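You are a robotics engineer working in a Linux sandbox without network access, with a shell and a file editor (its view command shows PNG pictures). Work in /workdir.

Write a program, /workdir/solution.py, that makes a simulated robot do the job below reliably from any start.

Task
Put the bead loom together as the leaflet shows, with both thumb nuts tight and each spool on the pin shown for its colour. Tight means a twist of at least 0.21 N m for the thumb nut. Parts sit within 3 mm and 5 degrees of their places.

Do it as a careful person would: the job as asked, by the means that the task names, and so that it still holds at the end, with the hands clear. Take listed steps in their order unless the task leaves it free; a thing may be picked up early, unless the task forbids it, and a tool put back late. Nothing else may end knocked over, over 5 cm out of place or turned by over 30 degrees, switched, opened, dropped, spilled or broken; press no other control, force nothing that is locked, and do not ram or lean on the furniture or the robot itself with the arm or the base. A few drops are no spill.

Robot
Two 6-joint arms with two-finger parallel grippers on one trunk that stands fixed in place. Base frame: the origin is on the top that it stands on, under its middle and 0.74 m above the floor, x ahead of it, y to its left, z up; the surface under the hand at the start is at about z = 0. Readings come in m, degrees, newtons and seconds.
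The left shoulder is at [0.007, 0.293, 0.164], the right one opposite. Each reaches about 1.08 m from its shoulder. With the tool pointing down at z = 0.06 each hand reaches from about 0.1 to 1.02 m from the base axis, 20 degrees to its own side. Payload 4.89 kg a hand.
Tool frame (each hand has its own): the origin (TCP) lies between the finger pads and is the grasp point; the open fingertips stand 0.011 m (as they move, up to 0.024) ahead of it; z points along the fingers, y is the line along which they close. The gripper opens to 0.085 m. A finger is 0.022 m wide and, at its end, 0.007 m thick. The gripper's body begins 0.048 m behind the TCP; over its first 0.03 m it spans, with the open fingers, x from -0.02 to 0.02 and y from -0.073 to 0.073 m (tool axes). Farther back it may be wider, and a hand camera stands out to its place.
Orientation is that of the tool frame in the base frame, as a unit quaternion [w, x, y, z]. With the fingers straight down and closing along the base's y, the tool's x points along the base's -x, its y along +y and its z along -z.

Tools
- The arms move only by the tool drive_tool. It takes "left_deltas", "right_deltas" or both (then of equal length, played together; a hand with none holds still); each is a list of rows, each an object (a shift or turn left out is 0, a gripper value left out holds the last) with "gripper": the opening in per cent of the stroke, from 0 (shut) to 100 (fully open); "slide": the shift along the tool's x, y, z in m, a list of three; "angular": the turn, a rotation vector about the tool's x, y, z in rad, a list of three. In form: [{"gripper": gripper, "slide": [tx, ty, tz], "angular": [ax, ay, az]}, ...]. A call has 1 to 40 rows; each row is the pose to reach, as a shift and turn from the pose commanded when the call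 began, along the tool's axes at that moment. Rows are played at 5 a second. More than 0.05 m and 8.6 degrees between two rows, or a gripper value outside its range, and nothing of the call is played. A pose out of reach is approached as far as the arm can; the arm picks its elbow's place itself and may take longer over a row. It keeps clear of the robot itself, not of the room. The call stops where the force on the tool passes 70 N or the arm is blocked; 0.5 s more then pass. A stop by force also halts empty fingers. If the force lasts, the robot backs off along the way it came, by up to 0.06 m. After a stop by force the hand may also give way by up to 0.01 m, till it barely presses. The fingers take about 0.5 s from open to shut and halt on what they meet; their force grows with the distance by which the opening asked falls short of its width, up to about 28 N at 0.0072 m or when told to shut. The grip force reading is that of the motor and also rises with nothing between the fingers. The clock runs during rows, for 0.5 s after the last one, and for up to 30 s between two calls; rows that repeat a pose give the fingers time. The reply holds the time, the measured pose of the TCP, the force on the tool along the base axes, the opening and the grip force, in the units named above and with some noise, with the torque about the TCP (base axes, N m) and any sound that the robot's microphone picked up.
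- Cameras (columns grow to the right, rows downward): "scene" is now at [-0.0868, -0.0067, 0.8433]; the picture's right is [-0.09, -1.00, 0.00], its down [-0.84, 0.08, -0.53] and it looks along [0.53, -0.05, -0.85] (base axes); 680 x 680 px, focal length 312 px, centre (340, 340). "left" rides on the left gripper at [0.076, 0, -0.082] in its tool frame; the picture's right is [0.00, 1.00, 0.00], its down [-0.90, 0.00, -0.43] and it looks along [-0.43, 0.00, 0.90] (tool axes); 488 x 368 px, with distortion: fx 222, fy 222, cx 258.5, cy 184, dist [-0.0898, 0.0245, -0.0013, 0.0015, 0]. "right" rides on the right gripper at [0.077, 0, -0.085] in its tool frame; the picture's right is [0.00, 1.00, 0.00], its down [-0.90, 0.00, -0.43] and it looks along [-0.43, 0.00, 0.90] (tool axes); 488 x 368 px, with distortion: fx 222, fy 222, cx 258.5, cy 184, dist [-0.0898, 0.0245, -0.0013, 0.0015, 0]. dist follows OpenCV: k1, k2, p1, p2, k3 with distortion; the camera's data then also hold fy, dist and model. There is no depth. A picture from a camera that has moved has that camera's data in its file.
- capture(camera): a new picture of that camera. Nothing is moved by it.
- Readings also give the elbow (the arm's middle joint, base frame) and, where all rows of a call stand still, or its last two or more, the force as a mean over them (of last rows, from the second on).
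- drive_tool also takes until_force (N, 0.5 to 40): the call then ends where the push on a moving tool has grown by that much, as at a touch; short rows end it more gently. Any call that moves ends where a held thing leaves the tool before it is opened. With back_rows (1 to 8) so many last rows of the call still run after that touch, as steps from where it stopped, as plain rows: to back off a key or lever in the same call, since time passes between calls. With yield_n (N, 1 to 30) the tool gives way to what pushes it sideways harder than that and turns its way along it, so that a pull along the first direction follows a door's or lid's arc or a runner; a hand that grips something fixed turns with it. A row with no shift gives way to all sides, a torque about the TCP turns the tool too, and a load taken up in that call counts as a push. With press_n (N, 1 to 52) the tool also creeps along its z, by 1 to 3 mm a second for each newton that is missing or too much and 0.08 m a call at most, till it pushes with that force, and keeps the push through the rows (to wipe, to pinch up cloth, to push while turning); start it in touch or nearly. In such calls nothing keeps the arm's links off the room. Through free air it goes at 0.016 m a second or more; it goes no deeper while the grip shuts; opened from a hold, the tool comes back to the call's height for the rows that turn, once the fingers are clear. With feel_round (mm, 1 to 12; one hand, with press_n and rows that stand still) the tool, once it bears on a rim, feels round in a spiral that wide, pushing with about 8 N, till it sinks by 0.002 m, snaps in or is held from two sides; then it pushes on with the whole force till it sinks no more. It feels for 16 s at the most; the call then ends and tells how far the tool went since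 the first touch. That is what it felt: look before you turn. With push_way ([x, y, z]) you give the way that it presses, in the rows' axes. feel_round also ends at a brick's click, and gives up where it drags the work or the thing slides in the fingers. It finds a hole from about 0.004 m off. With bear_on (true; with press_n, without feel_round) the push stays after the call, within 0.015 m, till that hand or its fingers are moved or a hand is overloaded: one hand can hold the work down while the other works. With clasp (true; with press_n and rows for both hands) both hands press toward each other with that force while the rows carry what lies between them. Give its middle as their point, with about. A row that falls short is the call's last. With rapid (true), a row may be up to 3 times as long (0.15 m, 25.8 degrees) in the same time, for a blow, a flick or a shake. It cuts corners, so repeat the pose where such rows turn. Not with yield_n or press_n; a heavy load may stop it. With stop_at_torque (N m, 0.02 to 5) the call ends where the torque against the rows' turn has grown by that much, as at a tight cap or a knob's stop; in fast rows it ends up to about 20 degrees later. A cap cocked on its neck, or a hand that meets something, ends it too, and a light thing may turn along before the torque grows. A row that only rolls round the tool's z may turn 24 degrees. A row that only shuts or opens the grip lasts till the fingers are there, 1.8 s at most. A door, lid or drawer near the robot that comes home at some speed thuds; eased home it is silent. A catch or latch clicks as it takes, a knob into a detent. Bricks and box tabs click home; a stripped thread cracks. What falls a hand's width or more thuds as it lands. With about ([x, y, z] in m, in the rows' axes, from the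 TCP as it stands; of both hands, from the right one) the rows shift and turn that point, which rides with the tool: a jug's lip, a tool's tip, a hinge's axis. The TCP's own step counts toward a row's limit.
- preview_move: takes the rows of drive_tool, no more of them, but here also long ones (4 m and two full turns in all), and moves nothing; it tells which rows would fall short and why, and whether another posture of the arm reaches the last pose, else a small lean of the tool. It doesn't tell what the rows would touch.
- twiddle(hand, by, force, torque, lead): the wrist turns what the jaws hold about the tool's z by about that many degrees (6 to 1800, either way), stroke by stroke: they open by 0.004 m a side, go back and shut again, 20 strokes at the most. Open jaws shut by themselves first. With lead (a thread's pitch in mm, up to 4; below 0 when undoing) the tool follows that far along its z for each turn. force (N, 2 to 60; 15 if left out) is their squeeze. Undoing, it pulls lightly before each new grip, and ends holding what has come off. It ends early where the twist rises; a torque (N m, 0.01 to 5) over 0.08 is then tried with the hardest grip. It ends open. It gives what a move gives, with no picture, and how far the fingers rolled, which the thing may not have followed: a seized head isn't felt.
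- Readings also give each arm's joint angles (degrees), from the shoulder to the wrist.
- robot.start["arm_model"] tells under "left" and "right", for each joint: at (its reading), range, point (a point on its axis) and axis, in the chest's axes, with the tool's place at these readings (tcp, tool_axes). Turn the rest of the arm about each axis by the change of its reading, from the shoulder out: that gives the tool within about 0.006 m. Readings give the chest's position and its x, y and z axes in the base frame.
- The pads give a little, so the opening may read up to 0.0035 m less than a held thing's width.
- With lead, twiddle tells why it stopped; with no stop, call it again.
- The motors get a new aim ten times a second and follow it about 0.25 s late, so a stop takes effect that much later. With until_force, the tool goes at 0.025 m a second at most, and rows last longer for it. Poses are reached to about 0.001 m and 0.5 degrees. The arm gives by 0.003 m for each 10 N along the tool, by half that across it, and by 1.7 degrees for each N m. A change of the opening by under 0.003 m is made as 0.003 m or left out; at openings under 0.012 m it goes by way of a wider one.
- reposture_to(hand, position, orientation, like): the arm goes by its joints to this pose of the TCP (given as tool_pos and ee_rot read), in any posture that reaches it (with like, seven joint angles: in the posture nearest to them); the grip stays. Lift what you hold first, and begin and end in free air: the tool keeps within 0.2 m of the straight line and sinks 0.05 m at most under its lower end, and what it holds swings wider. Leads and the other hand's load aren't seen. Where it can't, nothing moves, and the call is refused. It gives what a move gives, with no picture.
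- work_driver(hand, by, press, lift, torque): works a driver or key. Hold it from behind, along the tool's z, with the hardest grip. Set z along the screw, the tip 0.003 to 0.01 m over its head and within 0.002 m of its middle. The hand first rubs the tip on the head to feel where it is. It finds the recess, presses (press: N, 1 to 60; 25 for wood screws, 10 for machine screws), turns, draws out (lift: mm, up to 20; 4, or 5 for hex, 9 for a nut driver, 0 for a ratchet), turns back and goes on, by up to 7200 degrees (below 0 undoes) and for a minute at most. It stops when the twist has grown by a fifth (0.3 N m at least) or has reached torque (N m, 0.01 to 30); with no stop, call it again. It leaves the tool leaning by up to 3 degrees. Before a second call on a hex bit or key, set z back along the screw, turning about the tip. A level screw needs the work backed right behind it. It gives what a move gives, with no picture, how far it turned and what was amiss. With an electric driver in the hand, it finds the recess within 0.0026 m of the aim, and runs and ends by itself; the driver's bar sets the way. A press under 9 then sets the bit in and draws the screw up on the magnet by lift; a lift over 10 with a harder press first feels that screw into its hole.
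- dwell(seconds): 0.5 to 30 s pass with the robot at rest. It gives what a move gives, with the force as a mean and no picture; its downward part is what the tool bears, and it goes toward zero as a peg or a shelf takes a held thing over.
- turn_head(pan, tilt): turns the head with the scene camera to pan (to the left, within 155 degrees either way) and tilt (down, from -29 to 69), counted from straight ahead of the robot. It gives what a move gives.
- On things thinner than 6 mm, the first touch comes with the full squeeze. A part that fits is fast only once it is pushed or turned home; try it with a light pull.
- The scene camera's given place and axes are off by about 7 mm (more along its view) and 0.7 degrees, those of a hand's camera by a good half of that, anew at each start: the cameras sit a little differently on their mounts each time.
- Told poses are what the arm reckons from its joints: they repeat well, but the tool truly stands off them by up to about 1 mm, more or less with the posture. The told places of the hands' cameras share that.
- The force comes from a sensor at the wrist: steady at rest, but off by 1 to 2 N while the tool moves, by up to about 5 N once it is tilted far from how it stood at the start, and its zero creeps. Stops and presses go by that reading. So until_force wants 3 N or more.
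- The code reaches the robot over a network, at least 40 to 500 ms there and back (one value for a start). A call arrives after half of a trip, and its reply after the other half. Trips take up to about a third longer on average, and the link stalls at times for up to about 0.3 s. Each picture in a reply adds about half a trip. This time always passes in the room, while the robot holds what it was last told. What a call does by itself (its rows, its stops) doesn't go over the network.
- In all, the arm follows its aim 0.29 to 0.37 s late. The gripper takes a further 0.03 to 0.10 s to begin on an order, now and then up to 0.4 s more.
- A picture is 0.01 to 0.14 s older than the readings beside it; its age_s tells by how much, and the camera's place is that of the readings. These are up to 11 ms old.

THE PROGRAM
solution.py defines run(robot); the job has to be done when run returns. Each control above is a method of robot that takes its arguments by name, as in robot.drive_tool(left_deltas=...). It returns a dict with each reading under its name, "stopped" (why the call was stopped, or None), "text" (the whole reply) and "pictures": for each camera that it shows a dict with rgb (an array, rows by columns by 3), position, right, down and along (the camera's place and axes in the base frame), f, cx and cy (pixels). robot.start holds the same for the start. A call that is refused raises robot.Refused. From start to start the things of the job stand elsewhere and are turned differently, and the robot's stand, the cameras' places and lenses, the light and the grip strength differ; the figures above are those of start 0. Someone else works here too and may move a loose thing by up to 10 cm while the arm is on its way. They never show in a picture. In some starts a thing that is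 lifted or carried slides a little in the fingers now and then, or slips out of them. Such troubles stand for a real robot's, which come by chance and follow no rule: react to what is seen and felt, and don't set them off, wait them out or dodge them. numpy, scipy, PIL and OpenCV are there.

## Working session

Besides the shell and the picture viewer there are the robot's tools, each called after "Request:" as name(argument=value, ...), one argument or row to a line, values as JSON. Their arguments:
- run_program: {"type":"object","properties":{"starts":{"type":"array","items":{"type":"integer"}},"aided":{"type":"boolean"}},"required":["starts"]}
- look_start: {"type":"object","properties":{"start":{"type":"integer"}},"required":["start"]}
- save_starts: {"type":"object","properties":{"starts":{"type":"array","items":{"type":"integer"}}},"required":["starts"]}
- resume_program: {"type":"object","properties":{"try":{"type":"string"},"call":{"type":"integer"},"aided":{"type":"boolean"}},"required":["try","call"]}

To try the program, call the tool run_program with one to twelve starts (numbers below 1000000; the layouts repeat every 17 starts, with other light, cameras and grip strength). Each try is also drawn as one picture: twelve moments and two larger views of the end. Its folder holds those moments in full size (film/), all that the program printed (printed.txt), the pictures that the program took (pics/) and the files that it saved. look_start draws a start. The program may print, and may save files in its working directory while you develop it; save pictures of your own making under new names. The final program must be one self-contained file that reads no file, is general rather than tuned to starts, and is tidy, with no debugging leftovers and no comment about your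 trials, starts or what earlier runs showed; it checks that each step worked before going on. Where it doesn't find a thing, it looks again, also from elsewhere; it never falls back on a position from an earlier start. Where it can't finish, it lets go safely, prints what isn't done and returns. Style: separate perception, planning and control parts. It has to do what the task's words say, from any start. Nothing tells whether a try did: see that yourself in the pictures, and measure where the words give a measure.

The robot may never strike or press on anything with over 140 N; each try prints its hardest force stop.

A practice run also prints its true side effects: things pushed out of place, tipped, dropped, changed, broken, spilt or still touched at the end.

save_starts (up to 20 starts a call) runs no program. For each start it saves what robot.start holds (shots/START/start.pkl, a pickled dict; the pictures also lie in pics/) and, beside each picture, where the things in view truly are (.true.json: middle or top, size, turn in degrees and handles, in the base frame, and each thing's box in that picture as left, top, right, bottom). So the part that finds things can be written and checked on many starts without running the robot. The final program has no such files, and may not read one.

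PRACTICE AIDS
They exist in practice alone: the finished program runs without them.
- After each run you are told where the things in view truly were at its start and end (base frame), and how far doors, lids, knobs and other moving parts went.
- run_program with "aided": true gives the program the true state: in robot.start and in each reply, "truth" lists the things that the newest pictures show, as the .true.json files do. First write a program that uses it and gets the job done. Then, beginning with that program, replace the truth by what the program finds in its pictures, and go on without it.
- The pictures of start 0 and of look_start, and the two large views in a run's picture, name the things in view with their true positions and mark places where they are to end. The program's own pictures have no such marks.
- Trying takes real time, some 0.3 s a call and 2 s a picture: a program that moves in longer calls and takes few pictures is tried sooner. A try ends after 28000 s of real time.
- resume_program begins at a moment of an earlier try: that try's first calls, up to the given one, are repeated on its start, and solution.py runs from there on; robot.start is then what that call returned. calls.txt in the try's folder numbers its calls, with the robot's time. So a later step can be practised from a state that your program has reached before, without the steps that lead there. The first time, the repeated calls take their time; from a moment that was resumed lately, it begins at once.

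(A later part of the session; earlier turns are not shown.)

Request:
run_program(
  starts=[169,170,171,172,173,174,175,176,177,178,179,180],
)

```text
start 169: the program ran to its end; ended at 1100 s after 550 calls; force stops 0; side effects: none; picture: runs/039_start169/film.png
truly, at the start (base frame, m): loom bed middle [0.235, 0.021, 0.024], turned -84.0 degrees; end frame middle [0.335, 0.272, 0.044], turned 0.0 degrees; warp roller middle [0.335, 0.364, 0.021], turned -90.0 degrees; spring comb middle [0.335, 0.43, 0.025], turned -90.0 degrees; thread spool middle [0.372, 0.145, 0.018], turned 57.0 degrees; end frame middle [0.335, -0.242, 0.044], turned 0.0 degrees; warp roller middle [0.335, -0.334, 0.021], turned -90.0 degrees; spring comb middle [0.335, -0.4, 0.025], turned -90.0 degrees; thread spool middle [0.24, -0.288, 0.027], turned -135.0 degrees; bead dish middle [0.229, -0.372, 0.019], turned -90.0 degrees; thumb nut middle [0.23, -0.205, 0.017], turned -53.0 degrees; leaflet middle [0.525, 0.015, 0.133], turned -90.0 degrees; parts board middle [0.295, 0.34, 0.009], turned -90.0 degrees; parts board middle [0.295, -0.31, 0.009], turned -90.0 degrees; leaflet middle [0.519, -0.315, 0.813], turned -90.0 degrees
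truly, at the end (base frame, m): loom bed middle [0.235, 0.023, 0.024], turned -84.0 degrees; end frame middle [0.223, 0.138, 0.053], turned 96.0 degrees; warp roller middle [0.22, 0.17, 0.068], turned -84.0 degrees; spring comb middle [0.223, 0.145, 0.088], turned -84.0 degrees; thread spool middle [0.274, -0.01, 0.036], turned -27.0 degrees; end frame middle [0.247, -0.091, 0.053], turned -84.0 degrees; warp roller middle [0.25, -0.122, 0.068], turned -84.0 degrees; spring comb middle [0.247, -0.098, 0.088], turned 96.0 degrees; thread spool middle [0.267, 0.065, 0.036], turned 33.0 degrees; bead dish middle [0.211, 0.021, 0.028], turned 174.0 degrees; thumb nut middle [0.226, 0.108, 0.036], turned -41.0 degrees; thumb nut middle [0.244, -0.061, 0.036], turned 151.0 degrees; parts board middle [0.295, 0.34, 0.009], turned -90.0 degrees; parts board middle [0.295, -0.31, 0.009], turned -90.0 degrees; leaflet middle [0.525, 0.015, 0.133], turned -90.0 degrees
The left thumb nut is tight at 0.33 N m.
The right thumb nut is tight at 0.31 N m.
Trying again: the right arm was stopped: stopped in row 6 (right hand): the held thing left the tool; the commanded pose is now the measured one.
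Trying again: the fingers met something on the way to the red spool.
The loom is put together.

start 170: the program ran to its end; ended at 1031 s after 520 calls; force stops 0; side effects: none; picture: runs/039_start170/film.png
truly, at the start (base frame, m): loom bed middle [0.289, -0.037, 0.024], turned -97.0 degrees; end frame middle [0.349, 0.228, 0.044], turned 87.0 degrees; warp roller middle [0.214, 0.333, 0.02], turned 92.0 degrees; spring comb middle [0.335, 0.38, 0.025], turned -90.0 degrees; thread spool middle [0.224, 0.284, 0.027], turned -96.0 degrees; end frame middle [0.335, -0.292, 0.044], turned 0.0 degrees; warp roller middle [0.335, -0.384, 0.021], turned -90.0 degrees; spring comb middle [0.335, -0.45, 0.025], turned -90.0 degrees; thread spool middle [0.223, -0.335, 0.027], turned -90.0 degrees; bead dish middle [0.213, -0.393, 0.019], turned -166.0 degrees; thumb nut middle [0.223, 0.205, 0.017], turned 90.0 degrees; thumb nut middle [0.255, -0.29, 0.017], turned 90.0 degrees; leaflet middle [0.52, -0.035, 0.133], turned -90.0 degrees; parts board middle [0.295, -0.36, 0.009], turned -90.0 degrees
truly, at the end (base frame, m): loom bed middle [0.295, -0.044, 0.024], turned -98.0 degrees; end frame middle [0.311, 0.069, 0.053], turned 82.0 degrees; warp roller middle [0.316, 0.101, 0.068], turned -98.0 degrees; spring comb middle [0.313, 0.076, 0.088], turned -98.0 degrees; thread spool middle [0.325, -0.087, 0.036], turned 152.0 degrees; end frame middle [0.278, -0.158, 0.053], turned -99.0 degrees; warp roller middle [0.274, -0.19, 0.068], turned -99.0 degrees; spring comb middle [0.278, -0.165, 0.088], turned -98.0 degrees; thread spool middle [0.336, -0.011, 0.036], turned -64.0 degrees; bead dish middle [0.271, -0.041, 0.028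], turned -45.0 degrees; thumb nut middle [0.307, 0.04, 0.036], turned 159.0 degrees; thumb nut middle [0.283, -0.128, 0.036], turned 94.0 degrees; parts board middle [0.295, -0.36, 0.009], turned -90.0 degrees; parts board middle [0.295, 0.29, 0.009], turned -90.0 degrees; leaflet middle [0.52, -0.035, 0.133], turned -90.0 degrees; club t-shirt middle [0.241, 0.739, 0.04], its own corners (two of the hem, then the upper outer ends) [[0.23, 0.775, 0.006], [0.216, 0.751, 0.006], [0.26, 0.667, 0.005], [0.176, 0.842, 0.005]], the middle of its top edge [0.269, 0.796, 0.008], 19% lying open
The left thumb nut is tight at 0.37 N m.
The right thumb nut is tight at 0.37 N m.
The loom is put together.

start 171: the program ran to its end; ended at 1297 s after 558 calls; force stops 0; side effects: none; picture: runs/039_start171/film.png
truly, at the start (base frame, m): loom bed middle [0.222, -0.025, 0.024], turned -82.0 degrees; end frame middle [0.335, 0.222, 0.044], turned 0.0 degrees; warp roller middle [0.335, 0.314, 0.021], turned -90.0 degrees; spring comb middle [0.335, 0.38, 0.025], turned -90.0 degrees; thread spool middle [0.243, 0.338, 0.027], turned -112.0 degrees; end frame middle [0.335, -0.292, 0.044], turned 0.0 degrees; warp roller middle [0.335, -0.384, 0.021], turned -90.0 degrees; spring comb middle [0.335, -0.45, 0.025], turned -90.0 degrees; thread spool middle [0.25, -0.321, 0.027], turned -50.0 degrees; bead dish middle [0.229, -0.422, 0.019], turned -90.0 degrees; thumb nut middle [0.251, 0.201, 0.017], turned 166.0 degrees; thumb nut middle [0.202, -0.264, 0.017], turned 121.0 degrees; leaflet middle [0.525, -0.035, 0.133], turned -90.0 degrees; parts board middle [0.295, -0.36, 0.009], turned -90.0 degrees
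truly, at the end (base frame, m): loom bed middle [0.224, -0.021, 0.024], turned -82.0 degrees; end frame middle [0.208, 0.093, 0.053], turned 98.0 degrees; warp roller middle [0.203, 0.125, 0.068], turned 98.0 degrees; spring comb middle [0.208, 0.1, 0.088], turned -82.0 degrees; thread spool middle [0.264, -0.054, 0.036], turned -163.0 degrees; end frame middle [0.24, -0.134, 0.053], turned -82.0 degrees; warp roller middle [0.244, -0.166, 0.068], turned -82.0 degrees; spring comb middle [0.241, -0.141, 0.088], turned -82.0 degrees; thread spool middle [0.254, 0.022, 0.036], turned 17.0 degrees; bead dish middle [0.2, -0.024, 0.028], turned 175.0 degrees; thumb nut middle [0.212, 0.063, 0.036], turned -127.0 degrees; thumb nut middle [0.235, -0.105, 0.036], turned 144.0 degrees; parts board middle [0.295, -0.36, 0.009], turned -90.0 degrees; parts board middle [0.295, 0.298, 0.009], turned -90.0 degrees; leaflet middle [0.525, -0.035, 0.133], turned -90.0 degrees
The left thumb nut is tight at 0.32 N m.
The right thumb nut is tight at 0.33 N m.
Trying again: the right arm was stopped: stopped in row 16 (right hand): the held thing left the tool; the commanded pose is now the measured one.
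Trying again: the left arm was stopped: stopped in row 15 (left hand): the held thing left the tool; the commanded pose is now the measured one.
Trying again: the blue spool is not where it was.
The loom is put together.

start 172: the program ran to its end; ended at 971 s after 489 calls; force stops 0; side effects: none; picture: runs/039_start172/film.png
truly, at the start (base frame, m): loom bed middle [0.27, 0.01, 0.024], turned -110.0 degrees; end frame middle [0.385, 0.272, 0.044], turned 0.0 degrees; warp roller middle [0.385, 0.364, 0.021], turned -90.0 degrees; spring comb middle [0.385, 0.43, 0.025], turned -90.0 degrees; thread spool middle [0.264, 0.275, 0.027], turned -75.0 degrees; end frame middle [0.385, -0.242, 0.044], turned 0.0 degrees; warp roller middle [0.385, -0.334, 0.021], turned -90.0 degrees; spring comb middle [0.385, -0.4, 0.025], turned -90.0 degrees; thread spool middle [0.261, -0.311, 0.027], turned 119.0 degrees; bead dish middle [0.279, -0.372, 0.019], turned -90.0 degrees; thumb nut middle [0.279, 0.38, 0.017], turned 75.0 degrees; thumb nut middle [0.298, -0.213, 0.017], turned 21.0 degrees; leaflet middle [0.577, 0.009, 0.133], turned -89.0 degrees; parts board middle [0.345, -0.31, 0.009], turned -90.0 degrees; parts board middle [0.345, 0.34, 0.009], turned -90.0 degrees
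truly, at the end (base frame, m): loom bed middle [0.277, 0.018, 0.024], turned -111.0 degrees; end frame middle [0.317, 0.125, 0.053], turned 70.0 degrees; warp roller middle [0.329, 0.155, 0.068], turned -110.0 degrees; spring comb middle [0.32, 0.132, 0.088], turned -110.0 degrees; thread spool middle [0.297, -0.03, 0.036], turned 175.0 degrees; end frame middle [0.237, -0.089, 0.053], turned -111.0 degrees; warp roller middle [0.227, -0.12, 0.068], turned 69.0 degrees; spring comb middle [0.235, -0.096, 0.088], turned -111.0 degrees; thread spool middle [0.324, 0.041, 0.036], turned -37.0 degrees; bead dish middle [0.254, 0.026, 0.028], turned 19.0 degrees; thumb nut middle [0.307, 0.098, 0.036], turned 118.0 degrees; thumb nut middle [0.247, -0.062, 0.036], turned -22.0 degrees; parts board middle [0.345, 0.34, 0.009], turned -90.0 degrees; parts board middle [0.345, -0.31, 0.009], turned -90.0 degrees
The left thumb nut is tight at 0.34 N m.
The right thumb nut is tight at 0.37 N m.
Trying again: the dish is not where it was.
The loom is put together.

start 173: the program ran to its end; ended at 1028 s after 594 calls; force stops 0; side effects: none; picture: runs/039_start173/film.png
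truly, at the start (base frame, m): loom bed middle [0.281, 0.016, 0.024], turned -53.0 degrees; end frame middle [0.406, 0.291, 0.044], turned -99.0 degrees; warp roller middle [0.242, 0.389, 0.02], turned -60.0 degrees; spring comb middle [0.385, 0.43, 0.025], turned -90.0 degrees; thread spool middle [0.243, 0.317, 0.027], turned -55.0 degrees; end frame middle [0.378, -0.26, 0.044], turned -3.0 degrees; warp roller middle [0.373, -0.351, 0.021], turned -93.0 degrees; spring comb middle [0.369, -0.417, 0.025], turned -93.0 degrees; thread spool middle [0.263, -0.296, 0.027], turned -93.0 degrees; bead dish middle [0.265, -0.383, 0.019], turned -93.0 degrees; thumb nut middle [0.309, 0.228, 0.017], turned 32.0 degrees; thumb nut middle [0.267, -0.236, 0.017], turned 87.0 degrees; leaflet middle [0.575, -0.024, 0.133], turned -91.0 degrees; parts board middle [0.334, -0.325, 0.009], turned -93.0 degrees; parts board middle [0.345, 0.34, 0.009], turned -90.0 degrees
truly, at the end (base frame, m): loom bed middle [0.286, 0.017, 0.024], turned -53.0 degrees; end frame middle [0.218, 0.11, 0.053], turned 127.0 degrees; warp roller middle [0.199, 0.136, 0.068], turned -53.0 degrees; spring comb middle [0.214, 0.115, 0.088], turned -53.0 degrees; thread spool middle [0.338, 0.008, 0.036], turned -170.0 degrees; end frame middle [0.355, -0.074, 0.053], turned -54.0 degrees; warp roller middle [0.375, -0.1, 0.068], turned -54.0 degrees; spring comb middle [0.36, -0.08, 0.088], turned -54.0 degrees; thread spool middle [0.293, 0.07, 0.036], turned -147.0 degrees; bead dish middle [0.268, 0.003, 0.028], turned 4.0 degrees; thumb nut middle [0.236, 0.085, 0.036], turned -157.0 degrees; thumb nut middle [0.337, -0.051, 0.036], turned 12.0 degrees; parts board middle [0.345, 0.341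, 0.009], turned -90.0 degrees; parts board middle [0.334, -0.325, 0.009], turned -93.0 degrees
Trying again: the frame is not where it was.
The left thumb nut is tight at 0.31 N m.
The right thumb nut is tight at 0.36 N m.
The loom is put together.

start 174: the program ran to its end; ended at 1021 s after 473 calls; force stops 0; side effects: none; picture: runs/039_start174/film.png
truly, at the start (base frame, m): loom bed middle [0.171, 0.065, 0.024], turned 104.0 degrees; end frame middle [0.286, 0.322, 0.044], turned 0.0 degrees; warp roller middle [0.286, 0.414, 0.021], turned -90.0 degrees; spring comb middle [0.286, 0.48, 0.025], turned -90.0 degrees; end frame middle [0.285, -0.192, 0.044], turned 0.0 degrees; warp roller middle [0.285, -0.284, 0.021], turned -90.0 degrees; spring comb middle [0.285, -0.35, 0.025], turned -90.0 degrees; thread spool middle [0.16, -0.225, 0.027], turned -72.0 degrees; bead dish middle [0.179, -0.322, 0.019], turned -90.0 degrees; thumb nut middle [0.312, 0.198, 0.008], turned 123.0 degrees; thumb nut middle [0.191, -0.16, 0.017], turned -55.0 degrees; leaflet middle [0.47, 0.065, 0.133], turned -90.0 degrees; parts board middle [0.245, -0.26, 0.009], turned -90.0 degrees
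truly, at the end (base frame, m): loom bed middle [0.176, 0.063, 0.024], turned 104.0 degrees; end frame middle [0.15, 0.175, 0.053], turned 103.0 degrees; warp roller middle [0.143, 0.206, 0.068], turned 103.0 degrees; spring comb middle [0.149, 0.182, 0.088], turned 103.0 degrees; thread spool middle [0.133, 0.092, 0.036], turned 65.0 degrees; end frame middle [0.204, -0.048, 0.053], turned -77.0 degrees; warp roller middle [0.211, -0.079, 0.068], turned -77.0 degrees; spring comb middle [0.206, -0.055, 0.088], turned 103.0 degrees; thread spool middle [0.15, 0.017, 0.036], turned -164.0 degrees; bead dish middle [0.2, 0.069, 0.028], turned -110.0 degrees; thumb nut middle [0.156, 0.146, 0.036], turned -76.0 degrees; thumb nut middle [0.196, -0.019, 0.036], turned 73.0 degrees; parts board middle [0.246, 0.39, 0.009], turned -90.0 degrees; parts board middle [0.245, -0.261, 0.009], turned -90.0 degrees; leaflet middle [0.47, 0.065, 0.133], turned -90.0 degrees
The right thumb nut is tight at 0.37 N m.
The left thumb nut is tight at 0.42 N m.
The loom is put together.

start 175: the program ran to its end; ended at 863 s after 492 calls; force stops 0; side effects: none; picture: runs/039_start175/film.png
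truly, at the start (base frame, m): loom bed middle [0.33, -0.045, 0.024], turned -86.0 degrees; end frame middle [0.445, 0.226, 0.044], turned 56.0 degrees; warp roller middle [0.342, 0.302, 0.021], turned -12.0 degrees; spring comb middle [0.435, 0.38, 0.025], turned -90.0 degrees; thread spool middle [0.476, 0.114, 0.018], turned -26.0 degrees; end frame middle [0.435, -0.292, 0.044], turned 0.0 degrees; warp roller middle [0.435, -0.384, 0.021], turned -90.0 degrees; spring comb middle [0.435, -0.45, 0.025], turned -90.0 degrees; thread spool middle [0.347, -0.356, 0.027], turned 86.0 degrees; bead dish middle [0.329, -0.422, 0.019], turned -90.0 degrees; thumb nut middle [0.342, 0.201, 0.017], turned 135.0 degrees; thumb nut middle [0.306, -0.279, 0.017], turned 86.0 degrees; leaflet middle [0.62, -0.035, 0.133], turned -90.0 degrees; parts board middle [0.395, -0.36, 0.009], turned -90.0 degrees; parts board middle [0.395, 0.29, 0.009], turned -90.0 degrees
truly, at the end (base frame, m): loom bed middle [0.329, -0.04, 0.024], turned -87.0 degrees; end frame middle [0.323, 0.074, 0.053], turned 93.0 degrees; warp roller middle [0.322, 0.106, 0.068], turned -87.0 degrees; spring comb middle [0.323, 0.081, 0.088], turned -87.0 degrees; thread spool middle [0.367, -0.075, 0.036], turned -114.0 degrees; end frame middle [0.336, -0.154, 0.053], turned -87.0 degrees; warp roller middle [0.339, -0.186, 0.068], turned -87.0 degrees; spring comb middle [0.337, -0.161, 0.088], turned -87.0 degrees; thread spool middle [0.364, 0.0, 0.036], turned 60.0 degrees; bead dish middle [0.306, -0.041, 0.028], turned -133.0 degrees; thumb nut middle [0.324, 0.045, 0.036], turned -162.0 degrees; thumb nut middle [0.334, -0.125, 0.036], turned -37.0 degrees; parts board middle [0.395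, -0.36, 0.009], turned -90.0 degrees; parts board middle [0.395, 0.291, 0.009], turned -90.0 degrees; club t-shirt middle [0.342, 0.739, 0.04], its own corners (two of the hem, then the upper outer ends) [[0.33, 0.775, 0.006], [0.316, 0.751, 0.006], [0.361, 0.667, 0.005], [0.276, 0.841, 0.005]], the middle of its top edge [0.369, 0.796, 0.008], 19% lying open
The left thumb nut is tight at 0.38 N m.
The right thumb nut is tight at 0.36 N m.
Trying again: the right arm was stopped: stopped in row 19 (right hand): the held thing left the tool; the commanded pose is now the measured one.
The loom is put together.

start 176: the program ran to its end; ended at 1053 s after 466 calls; force stops 0; side effects: none; picture: runs/039_start176/film.png
truly, at the start (base frame, m): loom bed middle [0.268, -0.026, 0.024], turned -94.0 degrees; end frame middle [0.335, 0.222, 0.044], turned 0.0 degrees; warp roller middle [0.335, 0.314, 0.021], turned -90.0 degrees; spring comb middle [0.335, 0.38, 0.025], turned -90.0 degrees; thread spool middle [0.191, 0.357, 0.027], turned 172.0 degrees; end frame middle [0.359, -0.281, 0.044], turned -81.0 degrees; warp roller middle [0.335, -0.384, 0.021], turned -90.0 degrees; spring comb middle [0.335, -0.45, 0.025], turned -90.0 degrees; thumb nut middle [0.196, 0.263, 0.017], turned 167.0 degrees; thumb nut middle [0.207, -0.242, 0.017], turned -127.0 degrees; leaflet middle [0.529, -0.032, 0.133], turned -89.0 degrees; parts board middle [0.295, -0.36, 0.009], turned -90.0 degrees
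truly, at the end (base frame, m): loom bed middle [0.271, -0.019, 0.024], turned -96.0 degrees; end frame middle [0.282, 0.096, 0.053], turned 84.0 degrees; warp roller middle [0.286, 0.127, 0.068], turned -96.0 degrees; spring comb middle [0.283, 0.103, 0.088], turned -96.0 degrees; thread spool middle [0.302, -0.059, 0.036], turned -28.0 degrees; end frame middle [0.26, -0.134, 0.053], turned -96.0 degrees; warp roller middle [0.257, -0.165, 0.068], turned -96.0 degrees; spring comb middle [0.259, -0.14, 0.088], turned 84.0 degrees; thread spool middle [0.31, 0.015, 0.036], turned 73.0 degrees; bead dish middle [0.247, -0.016, 0.028], turned 70.0 degrees; thumb nut middle [0.279, 0.066, 0.036], turned 117.0 degrees; thumb nut middle [0.262, -0.103, 0.036], turned -103.0 degrees; parts board middle [0.295, -0.359, 0.009], turned -90.0 degrees; parts board middle [0.295, 0.29, 0.009], turned -90.0 degrees; leaflet middle [0.529, -0.032, 0.133], turned -89.0 degrees
The left thumb nut is tight at 0.42 N m.
The right thumb nut is tight at 0.31 N m.
The loom is put together.

start 177: the program ran to its end; ended at 1231 s after 539 calls; force stops 0; side effects: none; picture: runs/039_start177/film.png
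truly, at the start (base frame, m): loom bed middle [0.232, -0.035, 0.024], turned -87.0 degrees; end frame middle [0.285, 0.222, 0.044], turned 0.0 degrees; warp roller middle [0.285, 0.314, 0.021], turned -90.0 degrees; spring comb middle [0.285, 0.38, 0.025], turned -90.0 degrees; thread spool middle [0.18, 0.324, 0.027], turned 76.0 degrees; end frame middle [0.286, -0.292, 0.044], turned 0.0 degrees; warp roller middle [0.322, -0.425, 0.02], turned 94.0 degrees; spring comb middle [0.286, -0.45, 0.025], turned -90.0 degrees; thread spool middle [0.196, -0.359, 0.027], turned -113.0 degrees; bead dish middle [0.18, -0.422, 0.019], turned -90.0 degrees; thumb nut middle [0.15, 0.256, 0.017], turned 135.0 degrees; thumb nut middle [0.188, -0.287, 0.017], turned -178.0 degrees; leaflet middle [0.481, -0.022, 0.133], turned -90.0 degrees; parts board middle [0.246, -0.36, 0.009], turned -90.0 degrees
truly, at the end (base frame, m): loom bed middle [0.232, -0.032, 0.024], turned -89.0 degrees; end frame middle [0.23, 0.083, 0.053], turned 91.0 degrees; warp roller middle [0.23, 0.115, 0.068], turned 91.0 degrees; spring comb middle [0.23, 0.09, 0.088], turned -89.0 degrees; thread spool middle [0.269, -0.069, 0.036], turned 167.0 degrees; end frame middle [0.233, -0.146, 0.053], turned -89.0 degrees; warp roller middle [0.233, -0.178, 0.068], turned -90.0 degrees; spring comb middle [0.233, -0.153, 0.088], turned 91.0 degrees; thread spool middle [0.267, 0.006, 0.036], turned -173.0 degrees; bead dish middle [0.207, -0.032, 0.028], turned -4.0 degrees; thumb nut middle [0.231, 0.053, 0.036], turned -15.0 degrees; thumb nut middle [0.233, -0.117, 0.036], turned 170.0 degrees; parts board middle [0.246, -0.36, 0.009], turned -90.0 degrees; parts board middle [0.245, 0.289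, 0.009], turned -90.0 degrees; leaflet middle [0.481, -0.022, 0.133], turned -90.0 degrees
The left thumb nut is tight at 0.37 N m.
The right thumb nut is tight at 0.38 N m.
Trying again: there is no room to grip the roller that way.
The loom is put together.

start 178: the program ran to its end; ended at 810 s after 444 calls; force stops 0; side effects: none; picture: runs/039_start178/film.png
truly, at the start (base frame, m): loom bed middle [0.281, -0.074, 0.024], turned -89.0 degrees; end frame middle [0.383, 0.182, 0.044], turned 1.0 degrees; warp roller middle [0.273, 0.272, 0.02], turned 89.0 degrees; spring comb middle [0.38, 0.34, 0.025], turned -89.0 degrees; thread spool middle [0.308, 0.313, 0.027], turned 3.0 degrees; end frame middle [0.385, -0.342, 0.044], turned 0.0 degrees; warp roller middle [0.385, -0.434, 0.021], turned -90.0 degrees; spring comb middle [0.385, -0.5, 0.025], turned -90.0 degrees; thread spool middle [0.3, -0.403, 0.027], turned -101.0 degrees; bead dish middle [0.273, -0.46, 0.019], turned 76.0 degrees; thumb nut middle [0.42, 0.071, 0.008], turned 79.0 degrees; thumb nut middle [0.25, -0.305, 0.017], turned 134.0 degrees; leaflet middle [0.574, -0.079, 0.133], turned -90.0 degrees; parts board middle [0.341, 0.249, 0.009], turned -89.0 degrees; parts board middle [0.345, -0.41, 0.009], turned -90.0 degrees
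truly, at the end (base frame, m): loom bed middle [0.281, -0.071, 0.024], turned -89.0 degrees; end frame middle [0.28, 0.045, 0.053], turned 90.0 degrees; warp roller middle [0.279, 0.077, 0.068], turned -89.0 degrees; spring comb middle [0.28, 0.052, 0.088], turned -89.0 degrees; thread spool middle [0.317, -0.108, 0.036], turned -86.0 degrees; end frame middle [0.282, -0.186, 0.053], turned -90.0 degrees; warp roller middle [0.283, -0.217, 0.068], turned -90.0 degrees; spring comb middle [0.282, -0.192, 0.088], turned -90.0 degrees; thread spool middle [0.317, -0.033, 0.036], turned 161.0 degrees; bead dish middle [0.257, -0.071, 0.028], turned 24.0 degrees; thumb nut middle [0.28, 0.014, 0.036], turned 138.0 degrees; thumb nut middle [0.282, -0.156, 0.036], turned 131.0 degrees; parts board middle [0.345, -0.41, 0.009], turned -90.0 degrees; parts board middle [0.341, 0.249, 0.009], turned -89.0 degrees; leaflet middle [0.574, -0.079, 0.133], turned -90.0 degrees
The left thumb nut is tight at 0.37 N m.
The right thumb nut is tight at 0.45 N m.
The loom is put together.

start 179: the program ran to its end; ended at 872 s after 449 calls; force stops 0; side effects: none; picture: runs/039_start179/film.png
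truly, at the start (base frame, m): loom bed middle [0.27, 0.053, 0.024], turned -84.0 degrees; end frame middle [0.335, 0.322, 0.044], turned 0.0 degrees; warp roller middle [0.335, 0.414, 0.021], turned -90.0 degrees; spring comb middle [0.335, 0.48, 0.025], turned -90.0 degrees; thread spool middle [0.23, 0.421, 0.027], turned 160.0 degrees; end frame middle [0.371, -0.215, 0.044], turned -172.0 degrees; warp roller middle [0.331, -0.289, 0.021], turned -87.0 degrees; spring comb middle [0.335, -0.355, 0.025], turned -87.0 degrees; thread spool middle [0.381, -0.072, 0.018], turned 48.0 degrees; thumb nut middle [0.228, 0.331, 0.017], turned -103.0 degrees; thumb nut middle [0.225, -0.195, 0.017], turned -61.0 degrees; leaflet middle [0.52, 0.065, 0.133], turned -90.0 degrees; parts board middle [0.289, -0.268, 0.009], turned -87.0 degrees; parts board middle [0.295, 0.39, 0.009], turned -90.0 degrees
truly, at the end (base frame, m): loom bed middle [0.273, 0.056, 0.024], turned -85.0 degrees; end frame middle [0.264, 0.17, 0.053], turned 94.0 degrees; warp roller middle [0.261, 0.202, 0.068], turned -86.0 degrees; spring comb middle [0.264, 0.178, 0.088], turned -86.0 degrees; thread spool middle [0.312, 0.021, 0.036], turned -30.0 degrees; end frame middle [0.283, -0.059, 0.053], turned -85.0 degrees; warp roller middle [0.286, -0.091, 0.068], turned -85.0 degrees; spring comb middle [0.284, -0.066, 0.088], turned -85.0 degrees; thread spool middle [0.306, 0.096, 0.036], turned 167.0 degrees; bead dish middle [0.25, 0.053, 0.028], turned -67.0 degrees; thumb nut middle [0.266, 0.14, 0.036], turned -159.0 degrees; thumb nut middle [0.28, -0.029, 0.036], turned 152.0 degrees; parts board middle [0.295, 0.391, 0.009], turned -90.0 degrees; parts board middle [0.29,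 -0.269, 0.009], turned -87.0 degrees; leaflet middle [0.52, 0.065, 0.133], turned -90.0 degrees
The left thumb nut is tight at 0.41 N m.
The right thumb nut is tight at 0.39 N m.
The loom is put together.

start 180: the program ran to its end; ended at 818 s after 441 calls; force stops 0; side effects: none; picture: runs/039_start180/film.png
truly, at the start (base frame, m): loom bed middle [0.321, -0.095, 0.024], turned 94.0 degrees; end frame middle [0.423, 0.173, 0.044], turned 169.0 degrees; warp roller middle [0.432, 0.263, 0.021], turned -89.0 degrees; spring comb middle [0.431, 0.329, 0.025], turned -89.0 degrees; thread spool middle [0.346, 0.307, 0.027], turned 49.0 degrees; end frame middle [0.435, -0.342, 0.044], turned 0.0 degrees; warp roller middle [0.438, -0.47, 0.021], turned -87.0 degrees; spring comb middle [0.435, -0.5, 0.025], turned -90.0 degrees; thread spool middle [0.357, -0.381, 0.027], turned 79.0 degrees; bead dish middle [0.329, -0.472, 0.019], turned -90.0 degrees; thumb nut middle [0.313, 0.246, 0.017], turned 6.0 degrees; thumb nut middle [0.349, -0.322, 0.017], turned 111.0 degrees; leaflet middle [0.621, -0.036, 0.133], turned -91.0 degrees; parts board middle [0.393, 0.238, 0.009], turned -89.0 degrees; parts board middle [0.395, -0.41, 0.009], turned -90.0 degrees
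truly, at the end (base frame, m): loom bed middle [0.326, -0.098, 0.024], turned 93.0 degrees; end frame middle [0.32, 0.016, 0.053], turned 93.0 degrees; warp roller middle [0.318, 0.048, 0.068], turned 93.0 degrees; spring comb middle [0.32, 0.023, 0.088], turned -87.0 degrees; thread spool middle [0.288, -0.063, 0.036], turned 97.0 degrees; end frame middle [0.333, -0.213, 0.053], turned -87.0 degrees; warp roller middle [0.334, -0.245, 0.068], turned -87.0 degrees; spring comb middle [0.333, -0.22, 0.088], turned -87.0 degrees; thread spool middle [0.291, -0.137, 0.036], turned 170.0 degrees; bead dish middle [0.35, -0.097, 0.028], turned 5.0 degrees; thumb nut middle [0.321, -0.013, 0.036], turned 68.0 degrees; thumb nut middle [0.331, -0.183, 0.036], turned -16.0 degrees; parts board middle [0.395, -0.41, 0.009], turned -90.0 degrees; parts board middle [0.393, 0.238, 0.009], turned -89.0 degrees
The right thumb nut is tight at 0.44 N m.
The left thumb nut is tight at 0.50 N m.
The loom is put together.
```

```bash
cd /workdir; cp solution.py /tmp/solution_039_final.py; cp -r src /tmp/src_039; cat dev/endpics.py; python3 dev/endpics.py 039
```

```text
# endpics.py run [k] : the k-th last picture of each start, turned and cropped round the picture's middle
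import sys,glob,os,cv2,numpy as np
k=int(sys.argv[2]) if len(sys.argv)>2 else 2; ims=[]
for d in sorted(glob.glob('/workdir/runs/%s_*'%sys.argv[1]),key=lambda d:int(d.split('start')[1])):
    fs=sorted(glob.glob(d+'/pics/*.png'),key=lambda f:int(os.path.basename(f).split('_')[0]))
    im=cv2.imread(fs[-k])[::-1,::-1]; h,w=im.shape[:2]; im=im[max(0,h//2-105):h//2+105, w//2-15-190:w//2-15+190]
    im=cv2.resize(np.clip(im*(130/im.mean()),0,255).astype(np.uint8),(532,294),interpolation=cv2.INTER_CUBIC)
    cv2.putText(im,d.split('start')[1],(5,22),0,.7,(0,255,255),2); ims.append(im)
while len(ims)%3: ims.append(0*ims[0])
cv2.imwrite('/tmp/a.png',np.vstack([np.hstack(ims[i:i+3]) for i in range(0,len(ims),3)]))
```

View /tmp/a.png

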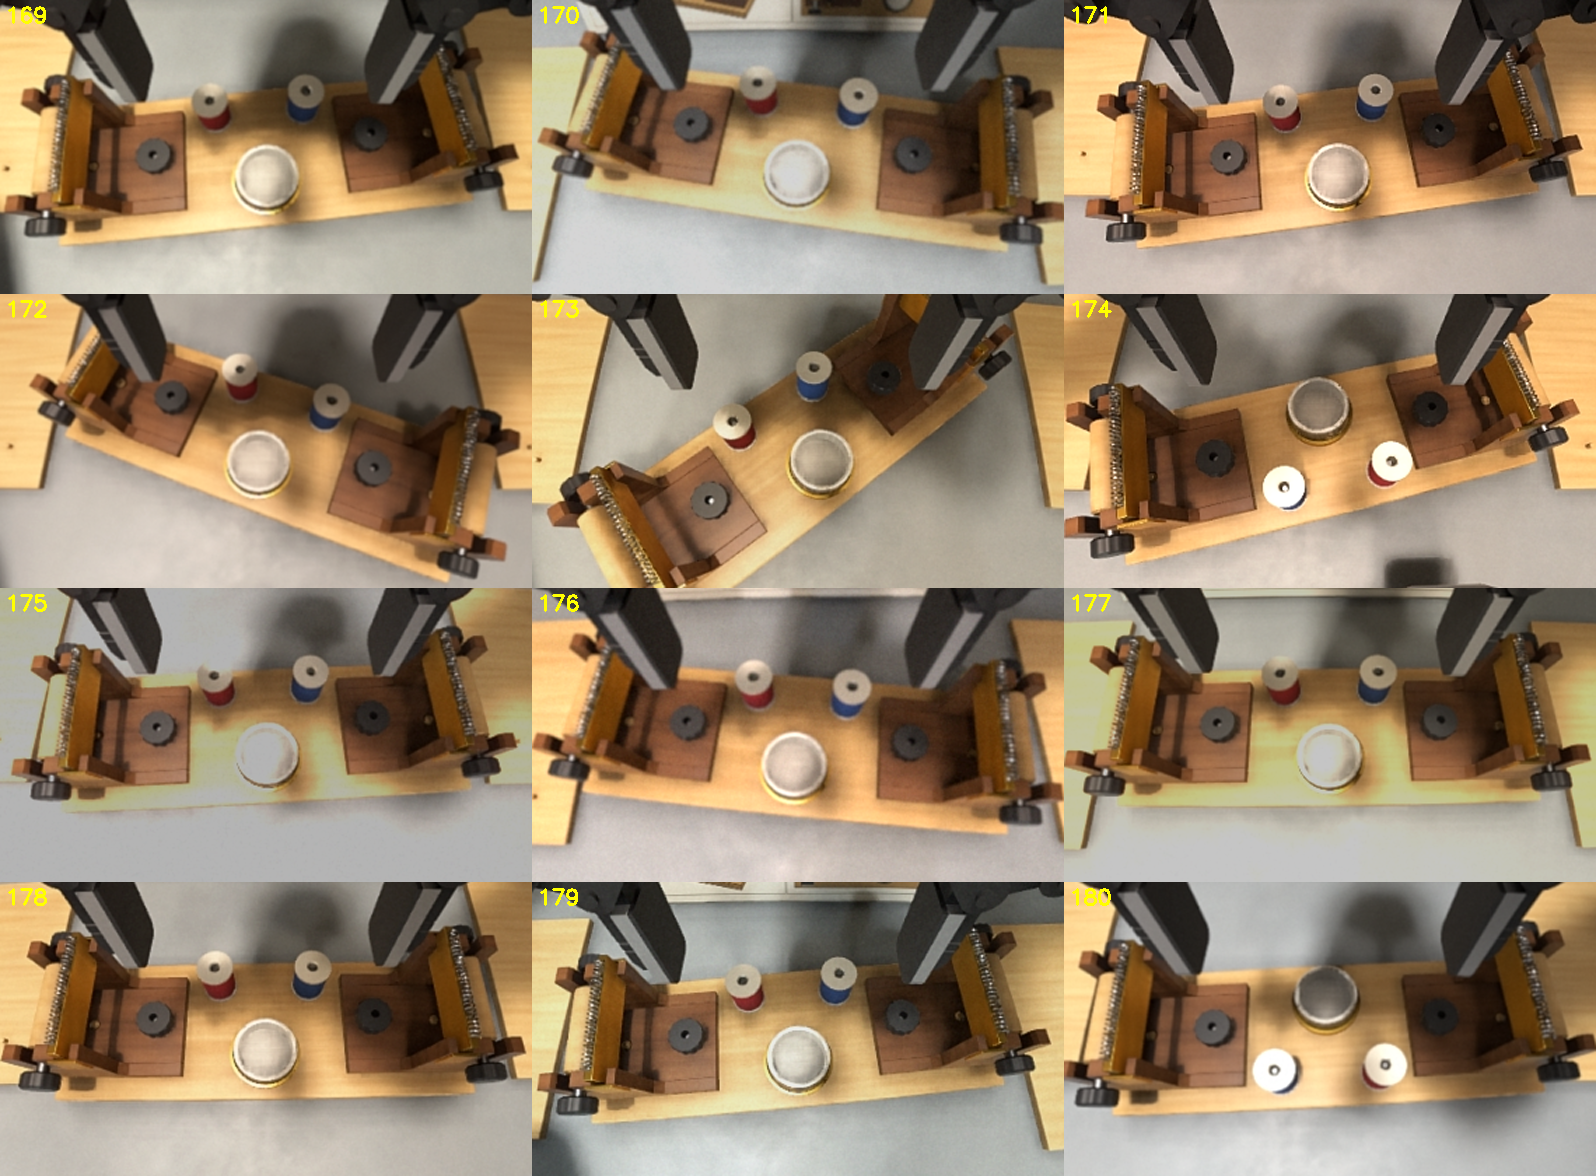

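```bash
cd /workdir; ls runs/039_start171 runs/039_start171/film; for s in 169 171 175; do echo == $s; grep -n -i -E "left the tool|thud|sound" runs/039_start$s/calls.txt | head; done; head -5 runs/039_start171/calls.txt; cat dev/final2.py | head -40
```

```text
runs/039_start171:
calls.txt
film
film.png
pics
printed.txt
solution.py

runs/039_start171/film:
00_0s.png
01_38s.png
02_108s.png
03_139s.png
04_205s.png
05_292s.png
06_411s.png
07_571s.png
08_813s.png
09_956s.png
10_1118s.png
11_1297s.png
== 169
== 171
== 175
1 2.1 s drive_tool
2 4.0 s drive_tool
3 4.5 s preview_move
4 6.2 s drive_tool
5 6.7 s preview_move
import sys,glob,pickle,numpy as np
for d in sorted(glob.glob('/workdir/runs/%s_*'%sys.argv[1])):
    L=pickle.load(open(d+'/looks.pkl','rb'))[-3:]; T={(t['name'],*np.round(t['centre'],2)):t for l in L for t in l['truth']}
    by=lambda n:[np.array(t['centre'])*1000 for t in T.values() if t['name']==n]
    F=by('end frame'); N=by('thumb nut'); bed=by('loom bed')[0]
    u=(F[0]-F[-1])[:2]+(N[0]-N[-1])[:2]*np.sign((F[0]-F[-1])@(N[0]-N[-1])); u/=np.linalg.norm(u); v=np.array([-u[1],u[0]])
    print(d[-3:],{n[:4]:[(round(float(abs((p-bed)[:2]@u)),1),round(float((p-bed)[:2]@v),1)) for p in by(n)] for n in ('end frame','warp roller','spring comb')})
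```

View /workdir/runs/039_start171/film.png

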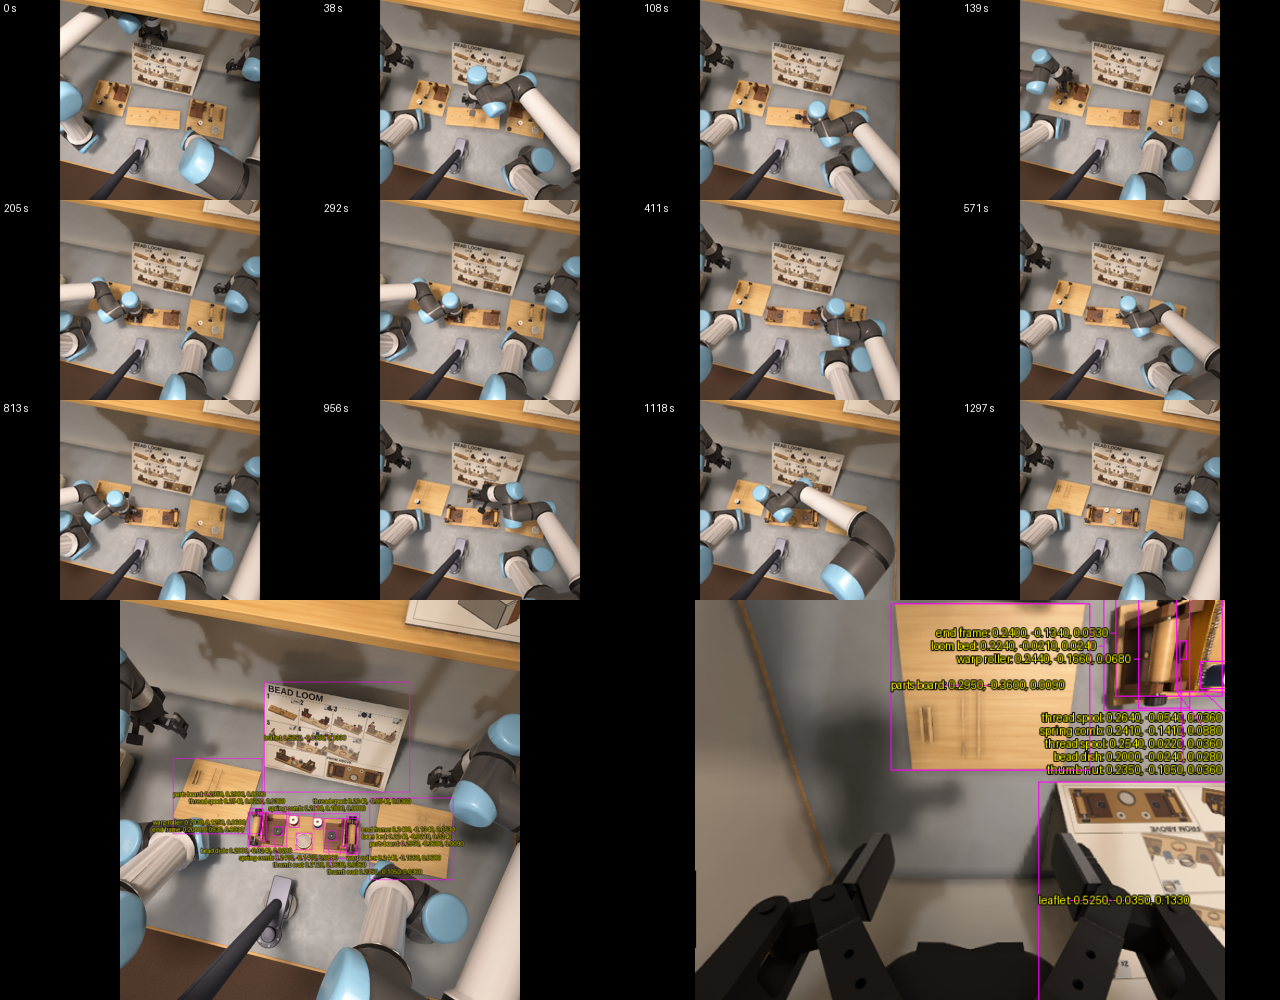

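```bash
cd /workdir; cat > /tmp/chk.py <<'E'
import numpy as np
# bed(x,y,yaw); frame,roller,comb (left), frame,roller,comb (right), spools, dish, nuts
D={169:[(.235,.023,-84),(.223,.138),(.22,.17),(.223,.145),(.247,-.091),(.25,-.122),(.247,-.098),(.274,-.01),(.267,.065),(.211,.021),(.226,.108),(.244,-.061)],
170:[(.295,-.044,-98),(.311,.069),(.316,.101),(.313,.076),(.278,-.158),(.274,-.19),(.278,-.165),(.325,-.087),(.336,-.011),(.271,-.041),(.307,.04),(.283,-.128)],
171:[(.224,-.021,-82),(.208,.093),(.203,.125),(.208,.1),(.24,-.134),(.244,-.166),(.241,-.141),(.264,-.054),(.254,.022),(.2,-.024),(.212,.063),(.235,-.105)],
172:[(.277,.018,-111),(.317,.125),(.329,.155),(.32,.132),(.237,-.089),(.227,-.12),(.235,-.096),(.297,-.03),(.324,.041),(.254,.026),(.307,.098),(.247,-.062)],
173:[(.286,.017,-53),(.218,.11),(.199,.136),(.214,.115),(.355,-.074),(.375,-.1),(.36,-.08),(.338,.008),(.293,.07),(.268,.003),(.236,.085),(.337,-.051)],
174:[(.176,.063,104),(.15,.175),(.143,.206),(.149,.182),(.204,-.048),(.211,-.079),(.206,-.055),(.133,.092),(.15,.017),(.2,.069),(.156,.146),(.196,-.019)],
175:[(.329,-.04,-87),(.323,.074),(.322,.106),(.323,.081),(.336,-.154),(.339,-.186),(.337,-.161),(.367,-.075),(.364,0),(.306,-.041),(.324,.045),(.334,-.125)],
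176:[(.271,-.019,-96),(.282,.096),(.286,.127),(.283,.103),(.26,-.134),(.257,-.165),(.259,-.14),(.302,-.059),(.31,.015),(.247,-.016),(.279,.066),(.262,-.103)],
177:[(.232,-.032,-89),(.23,.083),(.23,.115),(.23,.09),(.233,-.146),(.233,-.178),(.233,-.153),(.269,-.069),(.267,.006),(.207,-.032),(.231,.053),(.233,-.117)],
178:[(.281,-.071,-89),(.28,.045),(.279,.077),(.28,.052),(.282,-.186),(.283,-.217),(.282,-.192),(.317,-.108),(.317,-.033),(.257,-.071),(.28,.014),(.282,-.156)],
179:[(.273,.056,-85),(.264,.17),(.261,.202),(.264,.178),(.283,-.059),(.286,-.091),(.284,-.066),(.312,.021),(.306,.096),(.25,.053),(.266,.14),(.28,-.029)],
180:[(.326,-.098,93),(.32,.016),(.318,.048),(.32,.023),(.333,-.213),(.334,-.245),(.333,-.22),(.288,-.063),(.291,-.137),(.35,-.097),(.321,-.013),(.331,-.183)]}
for s,v in D.items():
    b=np.array(v[0][:2]); P=np.array(v[1:])-b; u=P[9]-P[10]; u/=np.linalg.norm(u); w=np.array([-u[1],u[0]])
    print(s,' '.join('%4.0f/%3.0f'%(abs(p@u)*1e3,abs(p@w)*1e3) for p in P))
E
python3 /tmp/chk.py; grep -n -A22 "def leaflet_steps" src/b_shapes.py; sed -n 1,40p src/a_head.py; grep -n -i -E "start [0-9]|trial run|debug|TODO|open\(|pickle|truth" solution.py
```

```text
169  116/  0  148/  1  123/  1  115/  0  146/  0  122/  1   37/ 35   38/ 36    1/ 24   85/  0   84/  0
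170  114/  0  147/  0  121/  1  115/  1  148/  0  122/  0   38/ 36   38/ 36    0/ 24   85/  0   85/  0
171  115/  0  147/  1  122/  1  114/  1  146/  0  121/  1   38/ 35   39/ 36    0/ 24   85/  0   85/  0
172  114/  0  147/  1  122/  0  114/  0  147/  2  121/  1   38/ 36   38/ 36    1/ 24   85/  0   85/  0
173  115/  1  147/  1  122/  1  114/  1  147/  2  122/  2   38/ 36   38/ 37    1/ 23   84/  0   85/  0
174  115/  1  147/  2  122/  2  114/  1  146/  1  122/  1   38/ 35   39/ 36    0/ 25   85/  0   84/  0
175  114/  1  146/  2  121/  1  114/  0  146/  1  121/  1   37/ 36   38/ 37    0/ 23   85/  0   85/  0
176  116/  1  147/  0  123/  0  116/  1  147/  1  122/  0   37/ 35   38/ 35    1/ 24   85/  1   84/  1
177  115/  1  147/  0  122/  1  114/  0  146/  1  121/  0   37/ 37   38/ 35    0/ 25   85/  0   85/  0
178  116/  0  148/  0  123/  0  115/  0  146/  0  121/  0   37/ 36   38/ 36    0/ 24   85/  0   85/  0
179  114/  0  146/  0  122/  1  115/  0  148/  1  122/  1   38/ 36   37/ 36    1/ 23   84/  0   85/  0
180  114/  1  146/  1  121/  1  115/  0  147/  1  122/  0   37/ 36   37/ 37    0/ 24   85/  0   85/  0
365:def leaflet_steps(bed, spool_order):
366-    """The seats, grouped by the leaflet's steps."""
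367-    def at(x, y, z, yaw=0):
368-        return flat_pose(x * MM, y * MM, z * MM, yaw)
369-
370-    base = Seat("bed", "bed", None, bed.pose)
371-    base.part = bed
372-    frames = [Seat(f"{name} end frame", "frame", base, at(end * FRAME_X, 0, BED_TOP, 90 - 90 * end), STUD_TOP - BED_TOP)
373-              for end, name in ((-1, "left"), (1, "right"))]
374-    ends = list(zip(SIDES, frames))
375-    nuts = [Seat(f"{name} thumb nut", "nut", frame, at(STUD_X - FRAME_X, 0, PLATE_TOP), 3, THREAD) for name, frame in ends]
376-    rollers = [Seat(f"{name} roller", "roller", frame, at(ROLLER_SLOT_X, 0, ROLLER_SLOT_FLOOR + 4), CHEEK_TOP - ROLLER_SLOT_FLOOR)
377-               for name, frame in ends]
378-    combs = [Seat(f"{name} comb", "comb", frame, at(COMB_SLOT_X, 0, COMB_SLOT_FLOOR), CHEEK_TOP - COMB_SLOT_FLOOR)
379-             for name, frame in ends]
380-    spools = [Seat(f"{colour} spool", colour, base, at(end * PIN_X, PIN_Y, BED_TOP + 18), PIN_TOP - BED_TOP)
381-              for colour, end in zip(spool_order, (-1, 1))]
382-    return [frames, nuts, rollers, combs, spools, [Seat("bead dish", "dish", base, at(0, RING_Y, BED_TOP), RING_TOP - BED_TOP)]]
"""Puts the bead loom together with two arms, guided by the hand cameras and by touch.

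The file has five parts: geometry, shapes of the parts, perception, planning, control; the job is at the end.
Lengths are in metres, angles in degrees, and poses are 4 x 4 matrices in the base frame.
"""
import contextlib
import functools
import itertools
from collections import namedtuple

import cv2
import numpy as np
from scipy.linalg import block_diag
from scipy.spatial.transform import Rotation

MM = 0.001
X, Y, Z = np.eye(3)
SIDES = ("left", "right")


# ======================================================================================================
# Geometry
# ======================================================================================================

def unit(v):
    return v / np.maximum(np.linalg.norm(v, axis=-1, keepdims=True), 1e-12)


def shift(x=0.0, y=0.0, z=0.0):
    pose = np.eye(4)
    pose[:3, 3] = x, y, z
    return pose


def turn(axis, degrees):
    pose = np.eye(4)
    pose[:3, :3] = cv2.Rodrigues(np.radians(degrees) * np.asarray(axis, float))[0]
    return pose
```

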